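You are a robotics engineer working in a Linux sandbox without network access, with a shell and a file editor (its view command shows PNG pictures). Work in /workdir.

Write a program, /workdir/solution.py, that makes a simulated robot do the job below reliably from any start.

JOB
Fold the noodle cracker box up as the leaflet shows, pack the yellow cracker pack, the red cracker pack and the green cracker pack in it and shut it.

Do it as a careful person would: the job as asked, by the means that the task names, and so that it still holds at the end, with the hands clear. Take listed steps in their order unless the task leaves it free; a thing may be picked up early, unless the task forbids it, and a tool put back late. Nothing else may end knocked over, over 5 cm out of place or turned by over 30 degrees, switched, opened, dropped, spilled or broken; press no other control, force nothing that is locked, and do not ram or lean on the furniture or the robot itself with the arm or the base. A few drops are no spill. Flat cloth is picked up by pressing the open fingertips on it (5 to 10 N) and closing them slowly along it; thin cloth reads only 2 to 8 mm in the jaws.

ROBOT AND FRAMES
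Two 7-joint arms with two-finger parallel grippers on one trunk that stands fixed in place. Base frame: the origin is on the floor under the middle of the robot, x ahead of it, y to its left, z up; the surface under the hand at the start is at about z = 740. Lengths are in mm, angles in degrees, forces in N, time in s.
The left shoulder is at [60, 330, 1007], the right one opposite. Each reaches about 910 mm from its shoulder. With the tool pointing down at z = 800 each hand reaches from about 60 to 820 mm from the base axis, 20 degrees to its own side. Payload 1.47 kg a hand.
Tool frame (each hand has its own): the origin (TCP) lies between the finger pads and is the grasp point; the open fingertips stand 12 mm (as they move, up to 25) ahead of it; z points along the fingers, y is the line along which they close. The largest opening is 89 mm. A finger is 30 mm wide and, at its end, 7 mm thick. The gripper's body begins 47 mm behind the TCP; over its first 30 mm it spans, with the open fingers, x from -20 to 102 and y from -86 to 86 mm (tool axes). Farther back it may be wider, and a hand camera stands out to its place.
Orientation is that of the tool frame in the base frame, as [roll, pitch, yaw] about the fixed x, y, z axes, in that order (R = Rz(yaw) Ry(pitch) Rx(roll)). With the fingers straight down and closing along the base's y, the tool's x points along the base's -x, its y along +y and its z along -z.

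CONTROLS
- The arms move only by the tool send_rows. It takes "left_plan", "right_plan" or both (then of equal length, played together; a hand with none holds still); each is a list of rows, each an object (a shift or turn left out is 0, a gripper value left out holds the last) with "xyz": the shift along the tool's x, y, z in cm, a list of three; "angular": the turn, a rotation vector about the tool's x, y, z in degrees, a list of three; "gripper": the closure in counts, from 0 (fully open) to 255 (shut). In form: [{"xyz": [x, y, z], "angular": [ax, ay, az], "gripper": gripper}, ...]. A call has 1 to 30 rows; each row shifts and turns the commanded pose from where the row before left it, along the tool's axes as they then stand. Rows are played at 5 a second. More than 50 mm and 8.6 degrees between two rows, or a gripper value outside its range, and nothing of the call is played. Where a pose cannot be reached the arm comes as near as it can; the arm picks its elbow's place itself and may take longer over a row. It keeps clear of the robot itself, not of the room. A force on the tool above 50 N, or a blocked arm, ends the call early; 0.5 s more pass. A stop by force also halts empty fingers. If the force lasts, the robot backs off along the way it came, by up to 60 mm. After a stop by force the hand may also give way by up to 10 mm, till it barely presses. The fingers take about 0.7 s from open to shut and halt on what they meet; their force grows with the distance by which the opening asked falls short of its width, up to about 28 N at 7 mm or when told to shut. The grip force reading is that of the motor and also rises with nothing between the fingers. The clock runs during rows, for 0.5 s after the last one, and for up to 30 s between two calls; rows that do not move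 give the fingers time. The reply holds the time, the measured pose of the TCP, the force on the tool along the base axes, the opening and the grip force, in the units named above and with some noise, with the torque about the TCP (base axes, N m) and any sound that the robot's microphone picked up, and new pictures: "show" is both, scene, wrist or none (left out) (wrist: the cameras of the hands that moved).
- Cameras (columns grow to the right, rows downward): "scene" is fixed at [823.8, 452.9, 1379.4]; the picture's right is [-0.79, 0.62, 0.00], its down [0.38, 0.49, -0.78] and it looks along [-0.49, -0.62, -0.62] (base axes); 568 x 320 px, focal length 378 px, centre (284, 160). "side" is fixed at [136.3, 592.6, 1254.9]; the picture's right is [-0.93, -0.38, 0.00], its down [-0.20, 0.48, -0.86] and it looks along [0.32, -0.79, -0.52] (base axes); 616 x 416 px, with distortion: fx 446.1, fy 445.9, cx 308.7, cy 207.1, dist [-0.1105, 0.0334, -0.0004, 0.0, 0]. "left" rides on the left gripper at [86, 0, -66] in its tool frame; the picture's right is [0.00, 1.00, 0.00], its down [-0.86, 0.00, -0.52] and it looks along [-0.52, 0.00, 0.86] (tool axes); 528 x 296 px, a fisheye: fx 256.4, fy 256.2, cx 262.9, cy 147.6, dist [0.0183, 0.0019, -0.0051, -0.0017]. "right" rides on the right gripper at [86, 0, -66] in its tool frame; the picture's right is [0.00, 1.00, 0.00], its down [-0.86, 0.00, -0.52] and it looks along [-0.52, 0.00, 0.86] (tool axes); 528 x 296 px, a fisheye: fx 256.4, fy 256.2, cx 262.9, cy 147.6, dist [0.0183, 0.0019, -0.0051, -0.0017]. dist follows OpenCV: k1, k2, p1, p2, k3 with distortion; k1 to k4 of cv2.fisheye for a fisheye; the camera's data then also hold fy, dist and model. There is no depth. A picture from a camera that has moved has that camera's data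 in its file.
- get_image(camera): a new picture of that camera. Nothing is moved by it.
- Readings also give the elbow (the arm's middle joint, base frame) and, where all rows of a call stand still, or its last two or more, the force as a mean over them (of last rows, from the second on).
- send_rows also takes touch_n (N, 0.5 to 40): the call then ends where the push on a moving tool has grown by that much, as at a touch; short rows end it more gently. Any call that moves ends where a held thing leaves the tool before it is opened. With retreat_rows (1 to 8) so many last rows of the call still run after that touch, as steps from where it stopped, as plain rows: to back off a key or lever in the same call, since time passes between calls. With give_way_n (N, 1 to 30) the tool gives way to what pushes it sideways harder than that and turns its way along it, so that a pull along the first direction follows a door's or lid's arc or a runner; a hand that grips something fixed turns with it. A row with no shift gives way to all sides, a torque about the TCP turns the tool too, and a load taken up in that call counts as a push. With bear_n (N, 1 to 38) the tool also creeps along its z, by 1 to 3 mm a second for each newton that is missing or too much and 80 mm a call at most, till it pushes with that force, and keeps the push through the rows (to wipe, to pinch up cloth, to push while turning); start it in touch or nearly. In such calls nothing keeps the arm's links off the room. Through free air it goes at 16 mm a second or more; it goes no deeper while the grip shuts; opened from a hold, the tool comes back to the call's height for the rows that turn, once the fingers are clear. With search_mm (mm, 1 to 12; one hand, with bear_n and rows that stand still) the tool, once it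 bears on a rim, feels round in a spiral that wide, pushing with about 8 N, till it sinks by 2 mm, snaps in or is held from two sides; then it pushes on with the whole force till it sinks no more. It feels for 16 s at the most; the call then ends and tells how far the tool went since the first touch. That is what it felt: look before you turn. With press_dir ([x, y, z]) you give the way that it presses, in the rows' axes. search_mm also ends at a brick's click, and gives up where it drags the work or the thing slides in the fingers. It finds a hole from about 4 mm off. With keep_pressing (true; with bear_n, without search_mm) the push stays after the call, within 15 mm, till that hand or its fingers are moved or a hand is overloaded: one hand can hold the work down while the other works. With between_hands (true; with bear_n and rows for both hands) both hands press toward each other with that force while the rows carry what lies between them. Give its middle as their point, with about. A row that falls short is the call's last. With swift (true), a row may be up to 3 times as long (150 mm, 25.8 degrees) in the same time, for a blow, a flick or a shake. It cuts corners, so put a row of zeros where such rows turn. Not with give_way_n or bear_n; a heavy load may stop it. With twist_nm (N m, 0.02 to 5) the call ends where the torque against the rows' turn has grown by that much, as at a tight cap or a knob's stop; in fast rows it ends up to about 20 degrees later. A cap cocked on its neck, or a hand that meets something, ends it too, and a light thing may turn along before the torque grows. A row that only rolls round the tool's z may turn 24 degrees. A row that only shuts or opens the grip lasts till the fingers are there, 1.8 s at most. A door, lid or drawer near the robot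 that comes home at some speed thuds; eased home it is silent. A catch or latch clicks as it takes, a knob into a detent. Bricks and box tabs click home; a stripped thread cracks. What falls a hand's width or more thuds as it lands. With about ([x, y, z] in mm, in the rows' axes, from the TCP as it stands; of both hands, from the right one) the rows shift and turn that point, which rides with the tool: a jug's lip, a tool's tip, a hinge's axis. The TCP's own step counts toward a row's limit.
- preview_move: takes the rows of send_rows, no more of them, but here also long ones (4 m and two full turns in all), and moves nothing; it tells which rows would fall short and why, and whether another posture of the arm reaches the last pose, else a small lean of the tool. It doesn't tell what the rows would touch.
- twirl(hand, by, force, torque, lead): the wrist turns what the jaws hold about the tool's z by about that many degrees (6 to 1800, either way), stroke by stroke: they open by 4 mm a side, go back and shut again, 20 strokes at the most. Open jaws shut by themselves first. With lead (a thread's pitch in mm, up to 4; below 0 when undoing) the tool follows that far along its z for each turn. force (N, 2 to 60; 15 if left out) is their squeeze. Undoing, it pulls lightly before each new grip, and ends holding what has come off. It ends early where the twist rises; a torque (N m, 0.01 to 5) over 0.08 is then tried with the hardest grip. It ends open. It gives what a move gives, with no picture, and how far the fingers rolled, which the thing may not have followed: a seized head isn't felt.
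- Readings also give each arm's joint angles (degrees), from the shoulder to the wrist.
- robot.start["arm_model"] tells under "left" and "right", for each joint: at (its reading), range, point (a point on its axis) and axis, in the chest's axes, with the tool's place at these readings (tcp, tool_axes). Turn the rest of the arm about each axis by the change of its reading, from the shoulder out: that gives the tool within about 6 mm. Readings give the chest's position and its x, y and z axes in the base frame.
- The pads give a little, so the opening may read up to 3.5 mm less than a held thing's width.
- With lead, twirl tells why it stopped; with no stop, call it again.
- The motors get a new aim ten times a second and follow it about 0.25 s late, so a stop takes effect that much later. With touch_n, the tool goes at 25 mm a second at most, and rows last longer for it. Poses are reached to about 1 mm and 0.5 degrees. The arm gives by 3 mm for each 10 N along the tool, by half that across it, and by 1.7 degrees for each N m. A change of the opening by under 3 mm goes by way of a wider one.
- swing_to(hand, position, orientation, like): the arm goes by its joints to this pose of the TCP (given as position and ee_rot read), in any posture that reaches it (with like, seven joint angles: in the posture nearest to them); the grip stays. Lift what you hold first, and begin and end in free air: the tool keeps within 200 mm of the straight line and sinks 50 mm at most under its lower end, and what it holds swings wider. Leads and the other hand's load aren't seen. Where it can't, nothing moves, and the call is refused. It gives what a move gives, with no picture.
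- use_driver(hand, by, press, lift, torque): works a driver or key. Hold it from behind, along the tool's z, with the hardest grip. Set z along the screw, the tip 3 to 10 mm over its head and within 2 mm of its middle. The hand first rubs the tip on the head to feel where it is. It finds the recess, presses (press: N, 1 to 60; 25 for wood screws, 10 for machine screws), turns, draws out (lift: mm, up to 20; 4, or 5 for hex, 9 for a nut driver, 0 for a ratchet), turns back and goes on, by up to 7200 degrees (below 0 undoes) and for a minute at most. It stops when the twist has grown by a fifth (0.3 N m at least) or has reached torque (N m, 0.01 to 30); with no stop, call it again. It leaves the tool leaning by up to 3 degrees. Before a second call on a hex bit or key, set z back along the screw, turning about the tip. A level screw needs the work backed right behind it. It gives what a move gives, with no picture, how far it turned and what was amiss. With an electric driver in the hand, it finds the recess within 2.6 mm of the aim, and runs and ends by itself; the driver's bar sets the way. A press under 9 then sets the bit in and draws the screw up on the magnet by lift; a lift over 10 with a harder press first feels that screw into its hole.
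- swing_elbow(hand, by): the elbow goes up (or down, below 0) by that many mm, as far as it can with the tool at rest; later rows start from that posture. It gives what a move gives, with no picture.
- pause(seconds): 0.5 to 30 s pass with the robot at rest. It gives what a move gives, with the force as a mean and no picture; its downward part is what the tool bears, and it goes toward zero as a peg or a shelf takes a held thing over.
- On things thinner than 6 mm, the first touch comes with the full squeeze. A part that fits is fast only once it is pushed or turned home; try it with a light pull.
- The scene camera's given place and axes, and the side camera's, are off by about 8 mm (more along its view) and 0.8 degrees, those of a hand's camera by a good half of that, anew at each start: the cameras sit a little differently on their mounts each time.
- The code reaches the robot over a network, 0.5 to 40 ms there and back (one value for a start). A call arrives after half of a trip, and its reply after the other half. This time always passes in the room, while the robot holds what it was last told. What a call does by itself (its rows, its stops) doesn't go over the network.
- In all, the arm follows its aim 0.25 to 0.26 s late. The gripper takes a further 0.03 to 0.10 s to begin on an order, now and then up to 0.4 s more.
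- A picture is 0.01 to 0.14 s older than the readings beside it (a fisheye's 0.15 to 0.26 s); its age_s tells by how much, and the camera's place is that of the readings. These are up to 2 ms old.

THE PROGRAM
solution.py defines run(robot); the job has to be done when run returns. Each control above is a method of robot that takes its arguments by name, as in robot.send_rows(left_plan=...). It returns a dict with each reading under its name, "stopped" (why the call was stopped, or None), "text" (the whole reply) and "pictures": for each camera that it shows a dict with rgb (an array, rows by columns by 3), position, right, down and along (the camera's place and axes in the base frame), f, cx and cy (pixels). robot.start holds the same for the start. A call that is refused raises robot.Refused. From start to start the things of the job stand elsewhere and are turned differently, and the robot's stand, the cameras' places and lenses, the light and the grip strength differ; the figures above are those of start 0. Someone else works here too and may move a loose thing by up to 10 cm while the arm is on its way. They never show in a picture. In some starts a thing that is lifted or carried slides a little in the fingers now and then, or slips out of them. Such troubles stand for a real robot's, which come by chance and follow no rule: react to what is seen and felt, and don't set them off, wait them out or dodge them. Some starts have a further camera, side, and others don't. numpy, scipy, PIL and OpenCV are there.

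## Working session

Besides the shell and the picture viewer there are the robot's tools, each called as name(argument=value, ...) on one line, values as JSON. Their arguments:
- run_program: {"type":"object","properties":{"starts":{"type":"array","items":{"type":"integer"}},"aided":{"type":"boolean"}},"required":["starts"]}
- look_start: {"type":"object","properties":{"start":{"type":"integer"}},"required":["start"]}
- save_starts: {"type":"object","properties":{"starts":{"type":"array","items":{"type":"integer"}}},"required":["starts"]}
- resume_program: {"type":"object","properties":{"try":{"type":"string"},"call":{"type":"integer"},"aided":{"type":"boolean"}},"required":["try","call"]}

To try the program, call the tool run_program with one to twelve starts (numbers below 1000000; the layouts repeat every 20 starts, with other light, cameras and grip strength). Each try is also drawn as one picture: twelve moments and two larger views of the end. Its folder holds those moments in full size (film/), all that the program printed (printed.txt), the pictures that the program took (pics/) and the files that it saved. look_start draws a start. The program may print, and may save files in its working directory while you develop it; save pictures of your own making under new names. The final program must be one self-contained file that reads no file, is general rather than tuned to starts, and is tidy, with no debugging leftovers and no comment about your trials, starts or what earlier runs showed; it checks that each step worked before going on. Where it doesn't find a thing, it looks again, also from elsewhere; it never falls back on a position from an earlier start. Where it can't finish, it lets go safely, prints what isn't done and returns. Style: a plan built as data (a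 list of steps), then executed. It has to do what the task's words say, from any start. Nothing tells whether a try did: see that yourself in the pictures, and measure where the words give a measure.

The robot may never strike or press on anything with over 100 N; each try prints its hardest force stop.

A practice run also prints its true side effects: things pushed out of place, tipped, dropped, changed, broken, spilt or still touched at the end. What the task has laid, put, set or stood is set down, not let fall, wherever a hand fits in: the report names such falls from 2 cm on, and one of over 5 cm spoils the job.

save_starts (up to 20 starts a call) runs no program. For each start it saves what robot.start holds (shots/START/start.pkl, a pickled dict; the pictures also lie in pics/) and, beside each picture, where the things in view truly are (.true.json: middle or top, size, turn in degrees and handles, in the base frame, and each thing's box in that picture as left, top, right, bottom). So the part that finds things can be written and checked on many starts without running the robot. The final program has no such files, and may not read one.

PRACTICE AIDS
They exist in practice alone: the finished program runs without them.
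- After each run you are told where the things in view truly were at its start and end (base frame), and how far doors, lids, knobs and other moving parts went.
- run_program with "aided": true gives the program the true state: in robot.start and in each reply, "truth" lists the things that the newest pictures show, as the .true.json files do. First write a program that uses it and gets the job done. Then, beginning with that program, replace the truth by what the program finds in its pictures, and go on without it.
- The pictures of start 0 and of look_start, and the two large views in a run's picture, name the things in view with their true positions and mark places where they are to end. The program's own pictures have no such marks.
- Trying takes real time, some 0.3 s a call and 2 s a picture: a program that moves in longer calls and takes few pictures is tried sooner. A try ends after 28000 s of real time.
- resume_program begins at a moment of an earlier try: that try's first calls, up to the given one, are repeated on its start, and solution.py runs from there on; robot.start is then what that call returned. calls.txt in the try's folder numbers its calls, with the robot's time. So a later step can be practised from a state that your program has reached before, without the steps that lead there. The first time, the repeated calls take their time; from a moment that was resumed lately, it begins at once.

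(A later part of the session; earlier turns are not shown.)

```bash
cd /workdir; wc -l src/*.py; cat src/a_geom.py src/b_model.py
```

```text
   87 src/a_geom.py
  115 src/b_model.py
  346 src/c_vision.py
  250 src/d_arms.py
  126 src/e_hinge.py
  701 src/f_job.py
   59 src/g_plan.py
 1684 total
"""Fold a FEFCO 0426 box from its flat blank, pack three cracker packs and shut it.

Lengths are in mm, angles in degrees, forces in N.  Most places are given in
the box frame: origin under the middle of the floor panel, on the table; Y
toward the front wall, X toward the far side wall, Z up.
"""
import re
from collections import namedtuple

import cv2
import numpy as np
from scipy.spatial.transform import Rotation


class Trouble(Exception):
    """A step did not work."""


# --------------------------------------------------------------- geometry

def vec(*values):
    return np.array(values, float)


X, Y, Z = np.eye(3)


def unit(v):
    return v / np.maximum(np.linalg.norm(v, axis=-1, keepdims=True), 1e-9)


def sin(a):
    return np.sin(np.radians(a))


def cos(a):
    return np.cos(np.radians(a))


def wrap(a, period=360):
    return (a + period / 2) % period - period / 2


def bearing(v):
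    return np.degrees(np.arctan2(v[1], v[0]))


def turn(rotvec):
    return Rotation.from_rotvec(rotvec, degrees=True).as_matrix()


def rotvec(matrix):
    return Rotation.from_matrix(matrix).as_rotvec(degrees=True)


def ori(camera, lean=(0, 0)):
    """Fingers down, the hand's camera toward this azimuth, its body leaning this way."""
    return turn([-lean[1], lean[0], 0]) @ turn(Z * camera) @ np.diag([1., -1, -1])


def azimuth_and_lean(axes):
    """The inverse of ori."""
    up = -axes[:, 2]
    lean = unit(up[:2]) * np.degrees(np.arccos(min(up[2], 1)))
    return bearing(turn([-lean[1], lean[0], 0]).T @ axes[:, 0]), lean


class Frame:
    """A place on the table with a heading."""

    def __init__(self, x, y, z, heading):
        self.origin, self.heading, self.axes = vec(x, y, z), heading, turn(Z * heading)

    def to_base(self, points):
        return self.origin + np.asarray(points, float) @ self.axes.T

    def from_base(self, points):
        return (np.asarray(points, float) - self.origin) @ self.axes

    def moved(self, dx, dy, dz, turned):
        return Frame(*(self.origin + (dx, dy, dz)), self.heading + turned)

    def gap(self, other):
        """How far a point of the box may lie from its place in the other frame."""
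        turned = np.radians(abs(wrap(self.heading - other.heading)))
        return np.linalg.norm((self.origin - other.origin)[:2]) + 130 * turned


# --------------------------------------------------------------- the box

CARD = 3.0                      # thickness of the board
SIDE_X, FRONT_Y = 101.5, 86.5   # the floor's creases
WALL = 48.3                     # height of the sides, the front and the back wall
TOP_Y, INNER_Y = 134.8, 141.9   # the creases of the wall top
INNER = 46.3                    # height of the inner wall, without its tabs
EAR_Y = 83.3                    # the creases of the ears
LID_X, LID_Y, FLAP_Y = 97.0, -134.8, -297.7
WING, FLAP = 40.4, 40.7
PACK = vec(125, 52, 20)
PACK_COLOURS = ('yellow', 'red', 'green')

Panel = namedtuple('Panel', 'parent crease out outline')


def strip(half_width, y0, y1):
    return [(-half_width, y0), (half_width, y0), (half_width, y1), (-half_width, y1)]


def make_panels():
    """Each panel of the flat blank: a point on its crease, the way out from it, its outline."""
    panels = {
        'floor': Panel(None, None, None, strip(SIDE_X, -FRONT_Y, FRONT_Y)),
        'front wall': Panel('floor', Y * FRONT_Y, Y, strip(SIDE_X, FRONT_Y, TOP_Y)),
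        'wall top': Panel('front wall', Y * TOP_Y, Y, strip(98.8, TOP_Y, INNER_Y)),
        'inner wall': Panel('wall top', Y * INNER_Y, Y,
                            [(-98.8, INNER_Y), (98.8, INNER_Y),
                             (96.2, INNER_Y + INNER), (-96.2, INNER_Y + INNER)]),
        'back wall': Panel('floor', -Y * FRONT_Y, -Y, strip(SIDE_X, LID_Y, -FRONT_Y)),
        'lid': Panel('back wall', Y * LID_Y, -Y, strip(LID_X, FLAP_Y, LID_Y)),
        'flap': Panel('lid', Y * FLAP_Y, -Y,
                      [(-93, FLAP_Y), (93, FLAP_Y), (82, FLAP_Y - FLAP), (-82, FLAP_Y - FLAP)]),
    }
    rim = SIDE_X + WALL
    wing = [(0, 6), (10.5, 9.5), (21, 18), (32.5, 33.5), (WING, 49.5), (WING, 142), (0, 157.3)]
    shapes = [
        ('side', 'floor', (SIDE_X, 0), (1, 0),
         [(SIDE_X, -EAR_Y), (rim, -EAR_Y), (rim, EAR_Y), (SIDE_X, EAR_Y)]),
        ('front ear', '{} side', (0, EAR_Y), (0, 1),
         [(105, EAR_Y), (rim, EAR_Y), (147, 126.5), (136.5, 143.2), (105, 143.2)]),
        ('back ear', '{} side', (0, -EAR_Y), (0, -1),
         [(105, -EAR_Y), (rim, -EAR_Y), (146.7, -122), (137.5, -139.3), (105, -139.3)]),
        ('wing', 'lid', (LID_X, 0), (1, 0), [(LID_X + d, LID_Y - s) for d, s in wing]),
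    ]
    for which, sign in (('near', -1), ('far', 1)):
        for name, parent, crease, out, outline in shapes:
            panels[f'{which} {name}'] = Panel(
                parent.format(which), vec(sign * crease[0], crease[1], 0),
                vec(sign * out[0], out[1], 0), [(sign * x, y) for x, y in outline])
    return panels


PANELS = make_panels()


def place_panels(folds):
    """Where each panel's middle plane lies in the box frame, as axes and offset."""
    placed = {}
    for name, panel in PANELS.items():
        if panel.parent is None:
            placed[name] = np.eye(3), Z * CARD / 2
        else:
            axes, offset = placed[panel.parent]
            fold = turn(np.cross(panel.out, Z) * folds[name])
            placed[name] = axes @ fold, offset + axes @ (panel.crease - fold @ panel.crease)
    return placed


def borders(name):
    """The straight borders of a panel: start, end and outward normal."""
    corners = np.array([(x, y, 0.) for x, y in PANELS[name].outline])
    starts, ends = corners, np.roll(corners, -1, axis=0)
    normals = unit(np.cross(ends - starts, Z))
    normals *= np.sign(np.sum(normals * (starts - corners.mean(0)), axis=1))[:, None]
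    return starts, ends, normals


BORDERS = {name: borders(name) for name in PANELS}


def sample_borders(spacing):
    """Points along all borders: panel number, place, outward normal, whether it is a cut edge."""
    rows = []
    for number, name in enumerate(PANELS):
        creases = [p for n, p in PANELS.items() if p.parent and name in (n, p.parent)]
        for start, end, normal in zip(*BORDERS[name]):
            cut = not any(abs(normal @ p.out) > 0.999 and abs((start - p.crease) @ p.out) < 0.1
                          for p in creases)
            count = max(1, int(np.linalg.norm(end - start) / spacing))
            rows += [(number, start + (end - start) * (i + 0.5) / count, normal, cut)
                     for i in range(count)]
    return [np.array(column) for column in zip(*rows)]


EDGE_SPACING = 6
EDGE_PANEL, EDGE_POINT, EDGE_NORMAL, EDGE_CUT = sample_borders(EDGE_SPACING)
EDGE_TANGENT = np.cross(Z, EDGE_NORMAL)


def board_depth(placed, eye, points):
    """How far along each ray from the eye through a point the board is first met (1: at it)."""
    nearest = np.full(len(points), np.inf)
    for name, (axes, offset) in placed.items():
        start, rays = (eye - offset) @ axes, (points - eye) @ axes
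        corners, _, normals = BORDERS[name]
        normals = np.vstack([normals, Z, -Z])
        limits = np.r_[np.sum(corners * normals[:-2], axis=1), CARD / 2, CARD / 2] - normals @ start
        rates = rays @ normals.T + 1e-9
        enters = np.where(rates < 0, limits / rates, 0).max(axis=1)
        leaves = np.where(rates > 0, limits / rates, np.inf).min(axis=1)
        nearest = np.where(enters < leaves, np.minimum(nearest, enters), nearest)
    return nearest
```

```bash
cd /workdir; cat src/d_arms.py src/e_hinge.py src/g_plan.py
```

```text
# --------------------------------------------------------------- the arms

HANDS = ('left', 'right')
OTHER = {'left': 'right', 'right': 'left'}
SHOULDER = {'left': vec(60, 330, 0), 'right': vec(60, -330, 0)}
TABLE = 740

Pose = namedtuple('Pose', 'tip axes width')     # tip: midway between the fingertips


def down(x, y, z, camera, width=0, lean=(0, 0)):
    return Pose(vec(x, y, z), ori(camera, lean), width)


def shifted(pose, shift):
    return pose._replace(tip=pose.tip + shift)


def at_height(pose, height):
    return pose._replace(tip=vec(*pose.tip[:2], height))


def pad_pose(point, axes, width, facing):
    """The pose in which the finger whose pad faces this way ends at the point."""
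    across = axes[:, 1] * np.sign(axes[:, 1] @ facing)
    return Pose(point + across * width / 2, axes, width)


def finger_length(width):
    """How far the fingertips stand ahead of the TCP."""
    return np.sqrt(55 ** 2 - (width / 2 - 8.5) ** 2) - 29.8


def tcp(pose):
    return pose.tip - pose.axes[:, 2] * finger_length(pose.width)


def outward(hand, pose):
    """The bearing of the wrist from the shoulder; the camera cannot turn through its opposite."""
    return bearing(pose.tip - pose.axes[:, 2] * 270 - SHOULDER[hand])


def coordinates(hand, pose):
    """A pose as numbers between which the hand can go straight."""
    camera, lean = azimuth_and_lean(pose.axes)
    middle = outward(hand, pose)
    return np.r_[pose.tip, middle + wrap(camera - middle), pose.width, lean]


def stretched(hand, pose):
    """The pose, leaned where a raised hand would swing the upper arm out behind the shoulder."""
    least = np.interp(pose.tip[2] - TABLE, (45, 60, 100, 180, 240), (212, 228, 260, 290, 300))
    wrist = (pose.tip - pose.axes[:, 2] * 270 - SHOULDER[hand]) * (1, 1, 0)
    lean = np.degrees(max(least - np.linalg.norm(wrist), 0) / 270)
    return pose._replace(axes=turn(np.cross(Z, unit(wrist)) * lean) @ pose.axes)


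def rows_at_once(goals):
    """How many rows to send in one call; long turns in the air are split, as they swing the elbows."""
    spins = np.cumsum([max(abs(rotvec(a[hand].axes.T @ b[hand].axes)[2]) * (b[hand].tip[2] > TABLE + 90)
                           for hand in b) for a, b in zip(goals, goals[1:])])
    return min(30, len(spins), int(np.searchsorted(spins, 60)) + 1)


def counts(width):
    """The gripper's closure for this opening."""
    return int(np.clip(round((88.7 - width) / 0.348), 0, 255))


def rows_through(poses, asked):
    """Rows from pose to pose, and the opening last asked for.

    The opening changes in steps, since a small change would go by way of a wider one.
    """
    rows = []
    for before, after in zip(poses, poses[1:]):
        rows.append({'xyz': (before.axes.T @ (tcp(after) - tcp(before)) / 10).tolist(),
                     'angular': rotvec(before.axes.T @ after.axes).tolist()})
        if abs(after.width - asked) > 3.2 and not 0.01 < abs(after.width - poses[-1].width) <= 3.2:
            asked = after.width
            rows[-1]['gripper'] = counts(asked)
    return rows, asked


class Arms:
    """Moves the hands.  It takes and gives poses and forces in its frame, which is the box's."""

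    def __init__(self, robot):
        self.robot, self.reply, self.heard = robot, robot.start, ''
        self.frame = Frame(0, 0, TABLE, 0)
        self.aim = {hand: self.measured(hand, self.width(hand)) for hand in HANDS}
        self.asked = dict.fromkeys(HANDS, np.inf)

    def call(self, control, **arguments):
        try:
            self.reply = getattr(self.robot, control)(**arguments)
        except self.robot.Refused as refusal:
            raise Trouble(f'the robot refused a move: {refusal}') from None
        self.heard += self.reply.get('heard') or ''

    def to_base(self, pose):
        return Pose(self.frame.to_base(pose.tip), self.frame.axes @ pose.axes, pose.width)

    def from_base(self, pose):
        return Pose(self.frame.from_base(pose.tip), self.frame.axes.T @ pose.axes, pose.width)

    def width(self, hand):
        return self.reply[f'{hand}_grip_width']

    def measured(self, hand, width):
        axes = Rotation.from_euler('xyz', self.reply[f'{hand}_ee_rot'], degrees=True).as_matrix()
        return Pose(self.reply[f'{hand}_position'] + axes[:, 2] * finger_length(width), axes, width)

    def actual(self, hand):
        return self.from_base(self.measured(hand, self.width(hand)))

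    def aimed(self, hand):
        return self.from_base(self.aim[hand])

    def force(self, hand):
        return self.reply.get(f'{hand}_mean force', self.reply[f'{hand}_wrist_force']) @ self.frame.axes

    def pressing(self, hand):
        return f'{hand}_still pressing with' in self.reply

    def resync(self, *hands):
        """Take the measured pose as the one from which the next rows start."""
        for hand in hands:
            self.aim[hand] = self.measured(hand, self.aim[hand].width)

    def subdivide(self, goals, step, sweep):
        last, poses = self.aim, []
        for goal in goals:
            ends = {hand: (coordinates(hand, last[hand]), coordinates(hand, goal[hand])) for hand in goal}
            rows = max(max(np.linalg.norm(b[:3] - a[:3]) / step,
                           (abs(b[3] - a[3]) + np.linalg.norm(b[5:] - a[5:])) / sweep)
                       for a, b in ends.values())
            count = max(1, int(np.ceil(rows - 1e-3)))
            for part in np.arange(1, count + 1) / count:
                between = {hand: a + (b - a) * part for hand, (a, b) in ends.items()}
                poses.append({hand: down(*c[:5], c[5:]) for hand, c in between.items()})
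            last = goal
        return poses

    def move(self, ways, step=40, sweep=8, settle=0, touch=None, carrying=False):
        """Take each hand through its poses, all in step; False if a touch ended the move."""
        goals = [dict(zip(ways, map(self.to_base, poses))) for poses in zip(*ways.values())]
        goals += goals[-1:] * settle
        for _ in range(20):
            for _ in range(2):
                goals = self.subdivide([{hand: stretched(hand, goal[hand]) for hand in ways}
                                        for goal in goals], step, sweep)
            plans, count = {}, rows_at_once([self.aim] + goals)
            for hand in ways:
                plans[f'{hand}_plan'], self.asked[hand] = rows_through(
                    [self.aim[hand]] + [goal[hand] for goal in goals[:count]], self.asked[hand])
            self.call('send_rows', **plans, **({'touch_n': touch} if touch else {}))
            stop = self.reply['stopped'] or ''
            row = re.search(r'row (\d+)', stop)
            played = min(int(row.group(1)), count) if row else count
            self.aim.update(goals[played - 1])
            short = any('out of reach' in key for key in self.reply)
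            if stop or short:
                self.resync(*ways)
                self.asked.update(dict.fromkeys(ways, np.inf))
            if 'as was asked' in stop:
                return False
            if short or stop and (carrying or 'held thing' not in stop):
                raise Trouble(stop or 'a pose is out of reach')
            for hand in ways:
                if self.aim[hand].tip[2] > TABLE + 90:
                    self.raise_elbow(hand)
            goals = goals[played - bool(stop):]
            if not goals:
                return True
        raise Trouble('a move does not come to its end')

    def go(self, hand, *poses, **options):
        return self.move({hand: poses}, **options)

    def reach(self, hand, *poses, **options):
        """Go through free air, and correct what the last pose is off by."""
        self.go(hand, *poses, settle=1, **options)
        self.resync(hand)
        self.go(hand, poses[-1])

    def rise(self, hand, height):
        pose = self.aimed(hand)
        if pose.tip[2] < height - 5:
            self.go(hand, at_height(pose, height))
            self.resync(hand)

    def travel(self, hand, goal, height, settle=0):
        """Rise to this height, cross over, and come down at the goal."""
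        self.rise(hand, height)
        over = [at_height(goal, height)] if goal.tip[2] < height else []
        self.go(hand, *over, goal, settle=settle)
        self.resync(hand)

    def grip(self, hand, width, settle=2):
        self.go(hand, self.aimed(hand)._replace(width=width), settle=settle)

    def swing(self, hand, pose, joints):
        self.grip(hand, pose.width, settle=0)
        pose = self.to_base(pose)
        angles = Rotation.from_matrix(pose.axes).as_euler('xyz', degrees=True)
        self.call('swing_to', hand=hand, position=tcp(pose).tolist(), orientation=angles.tolist(),
                  like=joints)
        self.resync(hand)

    def raise_elbow(self, hand, leeway=60):
        """Bring an elbow that has drifted sideways back over its arm, away from the walls."""
        across = outward(hand, self.aim[hand]) + 90 * np.sign(SHOULDER[hand][1])
        aside = (self.reply[f'{hand}_elbow'] - SHOULDER[hand]) @ vec(cos(across), sin(across), 0)
        if not -130 < aside < leeway:
            self.call('swing_elbow', hand=hand, by=300)

    def keep_pressing(self, hand, force):
        """Press straight down and stay so; the arm is drawn in by what the load bends it out."""
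        pose = self.aim[hand]
        inward = -unit((pose.tip - SHOULDER[hand]) * (1, 1, 0))
        draw = {'xyz': (pose.axes.T @ inward * force * 0.0028).tolist()}
        self.call('send_rows', **{f'{hand}_plan': [{}] * 2 + [draw] * 5 + [{}] * 3},
                  bear_n=force, keep_pressing=True, press_dir=(-pose.axes[2]).tolist())
        self.resync(hand)

    def close_pressing(self, hand, force, widths):
        """Close the fingers step by step while their tips bear on something."""
        rows = [{}] * 6 + [row for width in widths for row in ({'gripper': counts(width)}, {})]
        self.call('send_rows', **{f'{hand}_plan': rows}, bear_n=force)
        self.aim[hand], self.asked[hand] = self.measured(hand, widths[-1]), widths[-1]

    def pause(self, seconds):
        if seconds:
            self.call('pause', seconds=seconds)

    def view(self, hand, mount):
        """A picture from this hand's camera, with balls that cover what the hands hide."""
        picture = self.robot.get_image(camera=hand)['pictures'][hand]
        blobs = []
        for which in HANDS:
            pose = self.measured(which, self.width(which))
            balls = [((0, sign * (pose.width / 2 + y), -z), radius) for sign in (1, -1)
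                     for y, z, radius in ((4, 8, 18), (8, 28, 22), (12, 55, 28))]
            balls.append(((0, 0, -98), 45))
            if which != hand:
                balls += [((86, 0, -103), 42), ((0, 0, -163), 65), ((0, 0, -243), 75), ((0, 0, -323), 90)]
            blobs += [(pose.tip + pose.axes @ centre, radius) for centre, radius in balls]
        return View(hand, picture, blobs, mount)

# --------------------------------------------------------------- lifting a flat panel

Hold = namedtuple('Hold', 'hand x y camera lean')
Lift = namedtuple('Lift', 'hold camera along length push overfold width seconds rest least')

FLOOR_HOLD = Hold('right', 15, -58, -90, (0, -12))

# Board springs back to about half of its fold, so each panel is folded well past its place.
# The wings alone are left springy: their push on the sides is what keeps the lid shut.
# The pushes on the edge are those at the start and the top of the first lift, and in the second;
# a hard push makes the inner wall fold at its own crease, not at that of the wall top.
LIFTS = {
    'near side': Lift(Hold('left', 55, 68, 70, (10, 8)), -90, 33, WALL, (12, 12, 7), 157, 30, 5, 85, 72),
    'far side': Lift(Hold('right', -50, -5, -90, (-3, -14)), 90, 33, WALL, (12, 12, 7), 157, 30, 5, 85, 72),
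    'inner wall': Lift(FLOOR_HOLD, 0, 0, INNER, (13, 21, 13), 150, 70, 1.5, 77, 55),
    'far wing': Lift(Hold('left', -30, -175, 80, (0, 12)), -90, -205, WING, (15, 15, 7), 106, 40, 0, 52, 42),
    'near wing': Lift(Hold('left', 30, -175, 80, (0, 12)), -90, -205, WING, (15, 15, 7), 106, 40, 0, 52, 42),
    'flap': Lift(Hold('left', 0, -185, 80, (0, 12)), 0, 0, FLAP, (15, 15, 7), 172, 40, 4, 100, 88),
}


class Hinge:
    """A crease that lies on the table, and the finger pad that folds the panel beyond it."""

    def __init__(self, arms, name):
        self.arms, self.lift, self.out = arms, LIFTS[name], PANELS[name].out
        self.hand, self.length = OTHER[self.lift.hold.hand], self.lift.length
        self.point = PANELS[name].crease + abs(np.cross(Z, self.out)) * self.lift.along

    def pose(self, reach, height, width=70):
        axes = ori(self.lift.camera, 4.5 * self.out[:2])
        return pad_pose(self.point + self.out * reach + Z * height, axes, width, -self.out)

    def pad(self):
        """The reach and the height at which the end of the pad truly is."""
        pose = self.arms.actual(self.hand)
        end = pad_pose(pose.tip, pose.axes, pose.width, self.out).tip - self.point
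        return end @ self.out, end[2]

    def push(self):
        return self.arms.force(self.hand) @ self.out

    def catch_edge(self, edge, height, force):
        """Push the pad against the panel's cut edge; gives the reach and the height aimed at."""
        arms, hand = self.arms, self.hand
        arms.reach(hand, self.pose(edge + 7, height + 25), self.pose(edge + 7, height + 2.7), step=25)
        arms.reach(hand, self.pose(edge + 5, height), step=3)
        sag = -0.25 * cos(outward(hand, arms.aim[hand]) - arms.frame.heading - bearing(self.out))
        reach, level = edge - 4, 2 * height - self.pad()[1] + 3 * sag
        for _ in range(5):
            arms.go(hand, self.pose(reach, level), step=3)
            if self.push() > force - 2:
                break
            more = min(4, (force - self.push()) / 1.8)
            reach, level = reach - more, level + sag * more + np.clip(height - self.pad()[1], 0, 0.8)
        return reach, level

    def pry(self):
        """Break the crease: the pad lifts the edge by friction; gives the angle it falls back to."""
        length, reached = self.length, 0
        reach, level = self.catch_edge(length, 0.3, self.lift.push[0] + 1)
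        bite, force = length - reach, self.push()
        for angles in ((3, 6), (10, 14, 18), (22, 26, 30), (35, 39, 44)):
            wanted = np.interp(angles[-1], (4, 24), self.lift.push[:2])
            more, way = np.clip((wanted - force) / 1.3, -2, 5), []
            for t in angles:
                bite += more / len(angles)
                sunk = max(bite - 4, 0) * 0.7 * sin(max(t - 14, 0))
                way.append(self.pose((length - bite) * cos(t), level + length * sin(t) - sunk))
            self.arms.go(self.hand, *way, step=5)
            if self.push() < 2.5:
                break
            reached = angles[-1]
            force = self.arms.force(self.hand) @ (self.out * cos(reached) + Z * sin(reached))
        self.arms.go(self.hand, self.pose(length - 6, 36), self.pose(length + 10, 36))
        return max(0, reached / 2 - 7)

    def stand_up(self, angle):
        """Push the panel upright from this angle, with the end of the pad well under its edge."""
        length, bite = self.length, 0
        edge, level = length * cos(angle), max(1.5, length * sin(angle) - 12)
        if angle < 35:
            reach, level = self.catch_edge(edge + 2, level, self.lift.push[2])
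            bite = (self.pad()[0] - reach) / cos(angle)
            self.point = self.point + self.out * np.clip(self.pad()[0] - edge, -8, 8)
        else:
            self.arms.reach(self.hand, self.pose(edge + 16, 75), self.pose(edge + 16, level), step=25)
        way = [self.pose((length - bite) * cos(t) + 1.5 * sin(t),
                         min(level + (length - 0.5 * bite) * (sin(t) - sin(angle)), length - 11))
               for t in (17, 25, 33, 42, 52, 63, 75, 88) if t > min(angle + 4, 80)]
        self.arms.go(self.hand, *way, step=6)
        if angle < 35 and self.push() < 2:
            raise Trouble('the panel slipped off the finger')

    def fold_over(self):
        """Press the upright panel over, keep it there, and let it come back."""
        arms, hand, lift = self.arms, self.hand, self.lift

        def on_face(t, deeper=0):
            radius = self.length - 9
            return self.pose(radius * cos(t) + 1.5 * sin(t),
                             1.5 + radius * sin(t) - 1.5 * cos(t) - deeper, lift.width)

        way = [on_face(t) for t in (110, 125, 140) if t < lift.overfold - 5]
        if way:
            arms.go(hand, *way, step=6)
        arms.go(hand, on_face(lift.overfold), step=3 if way else 6)
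        deeper = 0
        for _ in range(2 if lift.seconds else 0):
            lag = self.pad()[1] - 1.5 - (self.length - 9) * sin(lift.overfold) + 1.5 * cos(lift.overfold)
            if lag < 1 or arms.force(hand)[2] > 22:
                break
            deeper += min(lag, 5)
            arms.go(hand, on_face(lift.overfold, deeper), step=2)
        arms.pause(lift.seconds)
        height = self.length - 7
        arms.go(hand, *way[::-2], self.pose(0, height, 50), self.pose(30, height, 60), step=15)

    def lean_out(self):
        """Draw a side out a little with the inner finger, so that its ears swing clear of the floor."""
        self.arms.go(self.hand, self.pose(54, self.length - 7, 60), step=15)
        self.arms.go(self.hand, self.pose(63.5, self.length - 7, 60), step=4, settle=1)

    def leave(self):
        self.arms.go(self.hand, self.pose(33, self.length - 7, 60), self.pose(35, 75, 60), step=15)

# --------------------------------------------------------------- the plan

PLAN = [
    ('find the blank and the packs', Job.survey),
    ('slide the blank to where both hands reach it', Job.place_blank),
    ('calibrate the hand cameras', Job.calibrate),
    ('fold up the near side', Job.fold_panel, 'near side'),
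    ('fold up the far side', Job.fold_panel, 'far side'),
    ('turn in the far front ear', Job.fold_ear, 'far front ear'),
    ('turn in the near front ear', Job.fold_ear, 'near front ear'),
    ('crease the inner wall', Job.fold_panel, 'inner wall'),
    ('raise the front wall', Job.raise_front_wall),
    ('fold the inner wall over the ears and lock its tabs', Job.lock_front_wall),
    ('move the box to where both hands reach the lid', Job.make_room_for_lid),
    ('turn in the near back ear', Job.fold_ear, 'near back ear'),
    ('turn in the far back ear', Job.fold_ear, 'far back ear'),
    ('crease the far wing', Job.fold_panel, 'far wing'),
    ('crease the near wing', Job.fold_panel, 'near wing'),
    ('crease the flap', Job.fold_panel, 'flap'),
    ('raise the back wall and the lid', Job.raise_back_wall),
    ('pack the yellow pack', Job.put_pack, 'yellow', -40),
    ('pack the red pack', Job.put_pack, 'red', 40),
    ('make room between them', Job.spread_packs, 'yellow', 'red'),
    ('pack the green pack', Job.put_pack, 'green', 0),
    ('draw the packs together', Job.gather_packs, 'yellow', 'red'),
    ('move the box to where both hands reach the wings', Job.bring_box_forward),
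    ('shut the lid with its wings and flap inside', Job.shut_lid),
    ('press the front wall firm', Job.firm_front_wall),
    ('see that the box has stayed shut', Job.see_shut),
]
ATTEMPTS = 4


def attempt(job, goal, action, *arguments):
    """Do one step; after a trouble, let go, find the box again and start the step anew."""
    for tries in range(ATTEMPTS):
        try:
            if tries and job.station:
                job.clear_hands()
                job.find_box('left', down(30, 80, 190, 0, 60), *job.loose & {'lid'})
            if job.displaced(30):
                job.move_box()
            action(job, *arguments)
            return True
        except Trouble as trouble:
            print(f'Could not {goal}: {trouble}.')
    return False


def run(robot):
    job, steps = Job(robot), list(PLAN)
    while steps and attempt(job, *steps[0]):
        steps.pop(0)
    try:
        job.let_go()
    except Trouble as trouble:
        print(f'Could not raise the hands: {trouble}.')
    print('Not done: ' + '; '.join(step[0] for step in steps) if steps else 'The box is packed and shut.')
```

```bash
cd /workdir; sed -n 1,330p src/f_job.py
```

```text
# --------------------------------------------------------------- the job

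# Places of the middle of the box at which both hands reach what they have to: x, heading.
WORK_X, WORK_HEADING = 385, 5
SHUTTING_PLACE = (372, 58)
PACK_Y = -2

SURVEY = {
    'left': (down(300, 210, 310, 180), [27, -41, 0, 134, 0, 87, -153]),
    'right': (down(290, -200, 310, 180), [29, -42, 0, 135, 0, 87, -150]),
}
PACK_LOOKOUTS = [(300, 210, 310, 180), (430, 130, 290, 180), (420, 150, 290, 0), (440, 0, 290, -90)]
BLANK_LOOKOUTS = [(290, -200, 310, 180), (380, -260, 300, 180), (400, -300, 300, -90)]
CALIBRATION = {
    'right': [(0, -120, 190, 90), (50, -110, 190, 0), (10, -170, 170, -70), (-60, -150, 210, -140)],
    'left': [(-80, 30, 210, -170), (-30, 20, 200, -90), (30, 50, 170, 0), (-30, 60, 170, 80)],
}
TOP_LOOKOUT = down(-90, 10, 170, 170, 88)
LID_LOOKOUT = down(-70, -110, 240, 160, 88)
OPEN_LID = {'back wall': 33, 'lid': 21, 'near wing': 52, 'far wing': 52}
LOCKED_FRONT = {'near side': 90.5, 'far side': 90, 'near front ear': 90, 'far front ear': 90,
                'front wall': 89.5, 'wall top': 79, 'inner wall': 100}


def check(condition, complaint):
    if not condition:
        raise Trouble(complaint)


def side_of(name):
    return -1 if name.startswith('near') else 1


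def front_pad(y, z, lean, width):
    """The left hand astride the front wall, the end of its outer pad at y and z."""
    return pad_pose(vec(40, y, z), ori(0, (0, lean)), width, -Y)


def on_lid(back_wall, lid, along, inside):
    """The point so far along the lid and so far off its inner face, at these folds."""
    slope = back_wall + lid
    return vec(0, -FRONT_Y - WALL * cos(back_wall) - along * cos(slope) + inside * sin(slope),
               CARD / 2 + WALL * sin(back_wall) + along * sin(slope) + inside * cos(slope))


class Job:
    """What is known of the box and the packs, and the steps that work on them."""

    def __init__(self, robot):
        self.arms = Arms(robot)
        self.mounts = dict.fromkeys(HANDS)
        self.folds = dict.fromkeys(PANELS, 0.0)
        self.seen = self.folds  # the folds as the last picture showed them
        self.loose = set()      # the folds that may change by themselves
        self.station = None     # where the box ought to be
        self.holding = None     # how a hand holds the box now
        self.locked = False
        self.headroom = 100
        self.packs = {}
        self.board = [BOARD_COLOUR] * 10    # the board's colours as the left camera has shown them

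    # ---- looking

    def view(self, hand):
        """A picture; the left camera, which looks for the packs, has its colours balanced on the blank."""
        view = self.arms.view(hand, self.mounts[hand])
        if hand == 'left':
            if not any(self.folds.values()):
                self.board.extend(board_colours(view, self.arms.frame))
            view.gains = BOARD_COLOUR / np.median(self.board, axis=0)
        return view

    def in_base(self, x, y, height, camera):
        return self.arms.from_base(down(x, y, self.arms.frame.origin[2] + height, camera))

    def find_box(self, hand, lookout, *unsure):
        """Find the box anew, and the folds it is unsure of; a surprise is looked at from higher up."""
        self.loose.update(unsure)
        seen = None
        for higher in (0, 50, 100):
            self.arms.travel(hand, shifted(lookout, Z * higher), self.headroom, settle=1)
            fit = measure_box(self.view(hand), self.arms.frame, self.folds, sorted(self.loose), unsure)
            if fit.share < (0.5 if higher == 100 and not seen else 0.6) or fit.count < 40:
                continue
            moved, self.arms.frame, seen = fit.frame.gap(self.arms.frame), fit.frame, fit.folds
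            if moved < 16 and all(abs(seen[name] - self.folds[name]) < 16 for name in unsure):
                break
        check(seen, 'the box is not to be seen')
        self.seen = seen
        self.folds.update({fold: seen[fold] for name in unsure for fold in other_folds(name)[0]})

    def look(self, hand, lookout, *unsure):
        self.find_box(hand, lookout, *unsure)
        check(not self.displaced(45), 'the box has been moved')

    def displaced(self, limit):
        """Whether the box is off its station; once the lid is down it may stay where it is."""
        return self.station and self.slope() < 110 and self.arms.frame.gap(self.station) > limit

    def check_fold(self, name, least):
        check(self.folds[name] >= least, f'the {name} stands at {self.folds[name]:.0f} degrees only')

    def slope(self):
        return self.folds['back wall'] + self.folds['lid']

    def search_packs(self, colours):
        """Look over the whole table, from one lookout after the other."""
        missing = list(colours)
        for lookout in PACK_LOOKOUTS:
            self.arms.travel('left', self.in_base(*lookout), 250, settle=1)
            view = self.view('left')
            for colour in list(missing):
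                place = find_pack(view, colour, vec(450, 80, self.arms.frame.origin[2]), 330)
                if place:
                    self.packs[colour] = place
                    missing.remove(colour)
            if not missing:
                return
        raise Trouble(f'the {missing[0]} pack is not to be seen')

    def see_pack(self, view, colour, reach):
        """Find a pack anew near its last place, on the table or in the box."""
        place = find_pack(view, colour, self.packs[colour].origin, reach)
        if place:
            x, y, z = self.arms.frame.from_base(place.origin)
            floor = CARD if abs(x) < SIDE_X and abs(y) < FRONT_Y else 0
            self.packs[colour] = fit_pack(view, colour, place.moved(0, 0, floor - z, 0))[0]
        return bool(place)

    # ---- holding

    def withdraw(self, hand):
        """Open a hand that pinches and raise it; False if the arm cannot rise from there."""
        arms = self.arms
        if 1.5 < arms.width(hand) < 26 and arms.aimed(hand).tip[2] < self.headroom:
            arms.grip(hand, 28)
        try:
            arms.rise(hand, arms.aimed(hand).tip[2] + 30 * arms.pressing(hand))
            arms.rise(hand, self.headroom)
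        except Trouble:
            return False
        return True

    def let_go(self):
        """Raise both hands clear of the box; one that is hemmed in goes toward its shoulder first."""
        arms, self.holding = self.arms, None
        for hand in [hand for hand in ('right', 'left') if not self.withdraw(hand)]:
            if not self.withdraw(hand):
                pose = arms.aimed(hand)
                home = unit((arms.frame.from_base(SHOULDER[hand]) - pose.tip) * (1, 1, 0))
                arms.go(hand, shifted(pose, 50 * home))
                check(self.withdraw(hand), f'the {hand} hand cannot rise')

    def lower(self, hand, pose, complaint, touch=8):
        """Go down to the pose, unless the fingers meet something on the way."""
        arms = self.arms
        check(arms.go(hand, pose, touch=touch) or arms.actual(hand).tip[2] < pose.tip[2] + 2.5, complaint)

    def clear_hands(self):
        """Take the hands apart, and only then turn them."""
        self.let_go()
        ways = {}
        for hand, x, y, camera in (('left', 0, 130, 0), ('right', -20, -220, -90)):
            cameras = azimuth_and_lean(self.arms.aimed(hand).axes)[0], camera
            ways[hand] = [down(x, y, max(150, self.headroom), c) for c in cameras]
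        self.arms.move(ways)
        self.arms.resync(*HANDS)

    def hold_down(self, hold, lookout, *unsure):
        """Have one hand press the board to the table while the other looks from its lookout."""
        arms, hand = self.arms, hold.hand
        if self.holding != hold or not arms.pressing(hand):
            self.clear_hands()
            arms.travel(OTHER[hand], lookout, self.headroom)
            pose = down(hold.x, hold.y, 0, hold.camera, 0, hold.lean)
            pose = at_height(pose, CARD + 5 + abs(pose.axes[2, :2]) @ (14.5, 5))
            arms.travel(hand, at_height(pose, 65), self.headroom)
            self.lower(hand, pose, 'something is in the way of the holding hand')
            arms.reach(hand, pose)
            arms.keep_pressing(hand, 24)
            self.holding = hold
        self.look(OTHER[hand], lookout, *unsure)
        check(arms.pressing(hand) and np.linalg.norm(arms.actual(hand).tip[:2] - hold[1:3]) < 16,
              'the holding hand is not in its place')

    def pinch_front(self, x=0, lean=0):
        """Have the left hand hold the box by its finished front wall."""
        if self.holding == x:
            return
        self.clear_hands()
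        self.find_box('left', down(x + 30, 110, 135, 0, 30))
        pose = down(x, 83, 27 if self.headroom > 200 else 18, 0, 28, (lean, 0))
        self.arms.reach('left', at_height(pose, 62))
        self.lower('left', pose, 'the fingers do not fit over the front wall')
        self.arms.grip('left', 6.5, settle=3)
        self.arms.resync('left')
        check(7.3 < self.arms.width('left') < 15, 'the front wall is not in the fingers')
        self.holding = x

    def pinch_side(self):
        """Have the left hand hold the box by its near side, which stands."""
        self.clear_hands()
        pose = down(-SIDE_X, 20, 22, 90, 44)
        self.arms.travel('left', at_height(pose, 62), self.headroom)
        self.lower('left', pose, 'the fingers do not fit over the side')
        self.arms.grip('left', 0, settle=3)
        check(self.arms.width('left') > 1.5, 'the side is not in the fingers')

    # ---- moving the box

    def move_box(self):
        """Bring the box to its station."""
        for _ in range(3):
            if self.arms.frame.gap(self.station) < 12:
                return
            if self.locked:
                self.pinch_front()
                self.carry_box()
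            elif self.folds['near side'] > 60:
                self.pinch_side()
                self.carry_box()
            else:
                self.slide_blank()
        check(self.arms.frame.gap(self.station) < 25, 'the box cannot be brought to its place')

    def slide_blank(self):
        """Catch the flat blank by two notches in its outline, and slide it along the table.

        The right hand feels for the table.  The left one hovers: its notch may lie beyond the edge.
        """
        arms, heights = self.arms, dict.fromkeys(HANDS, 3.0)

        def notches(gap, lift=0):
            return {'left': [down(-113 - gap, 149.7 + gap, heights['left'] + lift, 0)],
                    'right': [down(127 + 2 * gap, -154.2 - gap, heights['right'] + lift, 126.6)]}

        self.let_go()
        arms.move(notches(10, self.headroom))
        arms.move(notches(10, 5), step=25, settle=1)
        arms.resync(*HANDS)
        for _ in range(8):
            arms.move(notches(10), step=2)
            missing, table = 4 - arms.force('right')[2], arms.actual('right').tip[2]
            above = arms.actual('left').tip[2] - table - 0.2 - max(arms.force('left')[2] - 1, 0) / 2.2
            if missing < 1.5 and abs(above) < 0.6:
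                break
            heights['right'] -= missing / 2.2
            heights['left'] -= above + missing / 2.2 * (missing > 3)
            check(max(arms.force(hand)[2] for hand in HANDS) < 14, 'a finger stands on the blank')
        check(missing < 1.5 and abs(table) < 2, 'the fingertips do not find the table')
        arms.move(notches(-1.5), step=4)
        start = arms.frame
        shift, turned = self.station.origin - start.origin, wrap(self.station.heading - start.heading)
        ways = {hand: [] for hand in HANDS}
        for part in np.linspace(0, 1, 7)[1:]:
            arms.frame = start.moved(*shift[:2] * part, 0, turned * part)
            for hand, (pose,) in notches(-1.5).items():
                ways[hand].append(arms.to_base(pose))
        arms.move({hand: map(arms.from_base, way) for hand, way in ways.items()}, step=10, sweep=2.5)
        arms.move(notches(1, 4), step=4)
        arms.move(notches(1, self.headroom))
        arms.resync(*HANDS)
        arms.travel('left', down(0, 130, 150, 0), self.headroom)
        self.find_box('right', down(0, -120, 190, 90))

    def carry_box(self):
        """Take the box to its station with the left hand, which pinches a wall."""
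        pose, self.arms.frame = self.arms.aimed('left'), Frame(
            *self.station.origin[:2], self.arms.frame.origin[2], self.station.heading)
        self.arms.go('left', pose, step=15, sweep=3)
        self.let_go()
        self.find_box('left', down(30, 110, 135, 0, 30))

    def free_y(self, front):
        """How far to the left the box may stand with this much room before the packs."""
        axes = Frame(WORK_X, 0, 0, WORK_HEADING)
        rim = [(x, y, 0) for x in np.linspace(-62, 62, 9) for y in (-26, 26)]
        points = axes.from_base(np.vstack([pack.to_base(rim) for pack in self.packs.values()]))
        return min(points[abs(points[:, 0]) < 125, 1], default=1000) - front

    def set_station(self, x, y):
        self.station = Frame(x, y, self.arms.frame.origin[2], WORK_HEADING)
        self.move_box()

    # ---- the steps

    def find_blank(self):
        self.arms.frame = Frame(0, 0, TABLE, 0)
        for hand, (pose, joints) in SURVEY.items():
            self.arms.swing(hand, pose, joints)
        for lookout in BLANK_LOOKOUTS:
            self.arms.travel('right', self.in_base(*lookout), 250, settle=1)
            view = self.view('right')
            frame = search_box(view, Frame(430, -180, TABLE, 0), self.folds, 240, range(0, 360, 6))
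            fit = measure_box(view, frame, self.folds, (), ())
            if fit.share > 0.5 and fit.count > 100:
                self.arms.frame = Frame(*fit.frame.origin, wrap(fit.frame.heading))
                return
        raise Trouble('the blank is not to be seen')

    def survey(self):
        self.find_blank()
        self.search_packs(PACK_COLOURS)

    def place_blank(self):
        self.set_station(WORK_X, np.clip(self.free_y(226), -240, -100))

    def calibrate(self):
        """The flat blank, seen from several sides, tells how each camera sits on its hand."""
        views = []
        self.arms.travel('left', down(0, 130, 150, 0), self.headroom)
        for hand, lookouts in CALIBRATION.items():
            for lookout in lookouts:
                self.arms.travel(hand, down(*lookout), self.headroom, settle=1)
                views.append(self.view(hand))
            self.clear_hands()
        mounts = dict.fromkeys(HANDS)
        fit = fit_box(views, self.arms.frame, self.folds, {}, mounts, (14, 9, 6, 4, 2.5, 2.5, 2))
        check(fit.share > 0.75, 'the pictures of the blank do not agree')
        self.mounts, self.arms.frame = mounts, fit.frame

    def fold_panel(self, name):
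        """Lift a panel that lies on the table, and crease it."""
        lift, hinge = LIFTS[name], Hinge(self.arms, name)
        lookout = down(*(hinge.point + hinge.out * 25)[:2], 125, lift.camera, 70)
        self.hold_down(lift.hold, lookout, *self.loose & {name})
        angle = self.folds[name] if self.folds[name] > 20 else 0
        for tries in range(4):
            if angle > 6:
```

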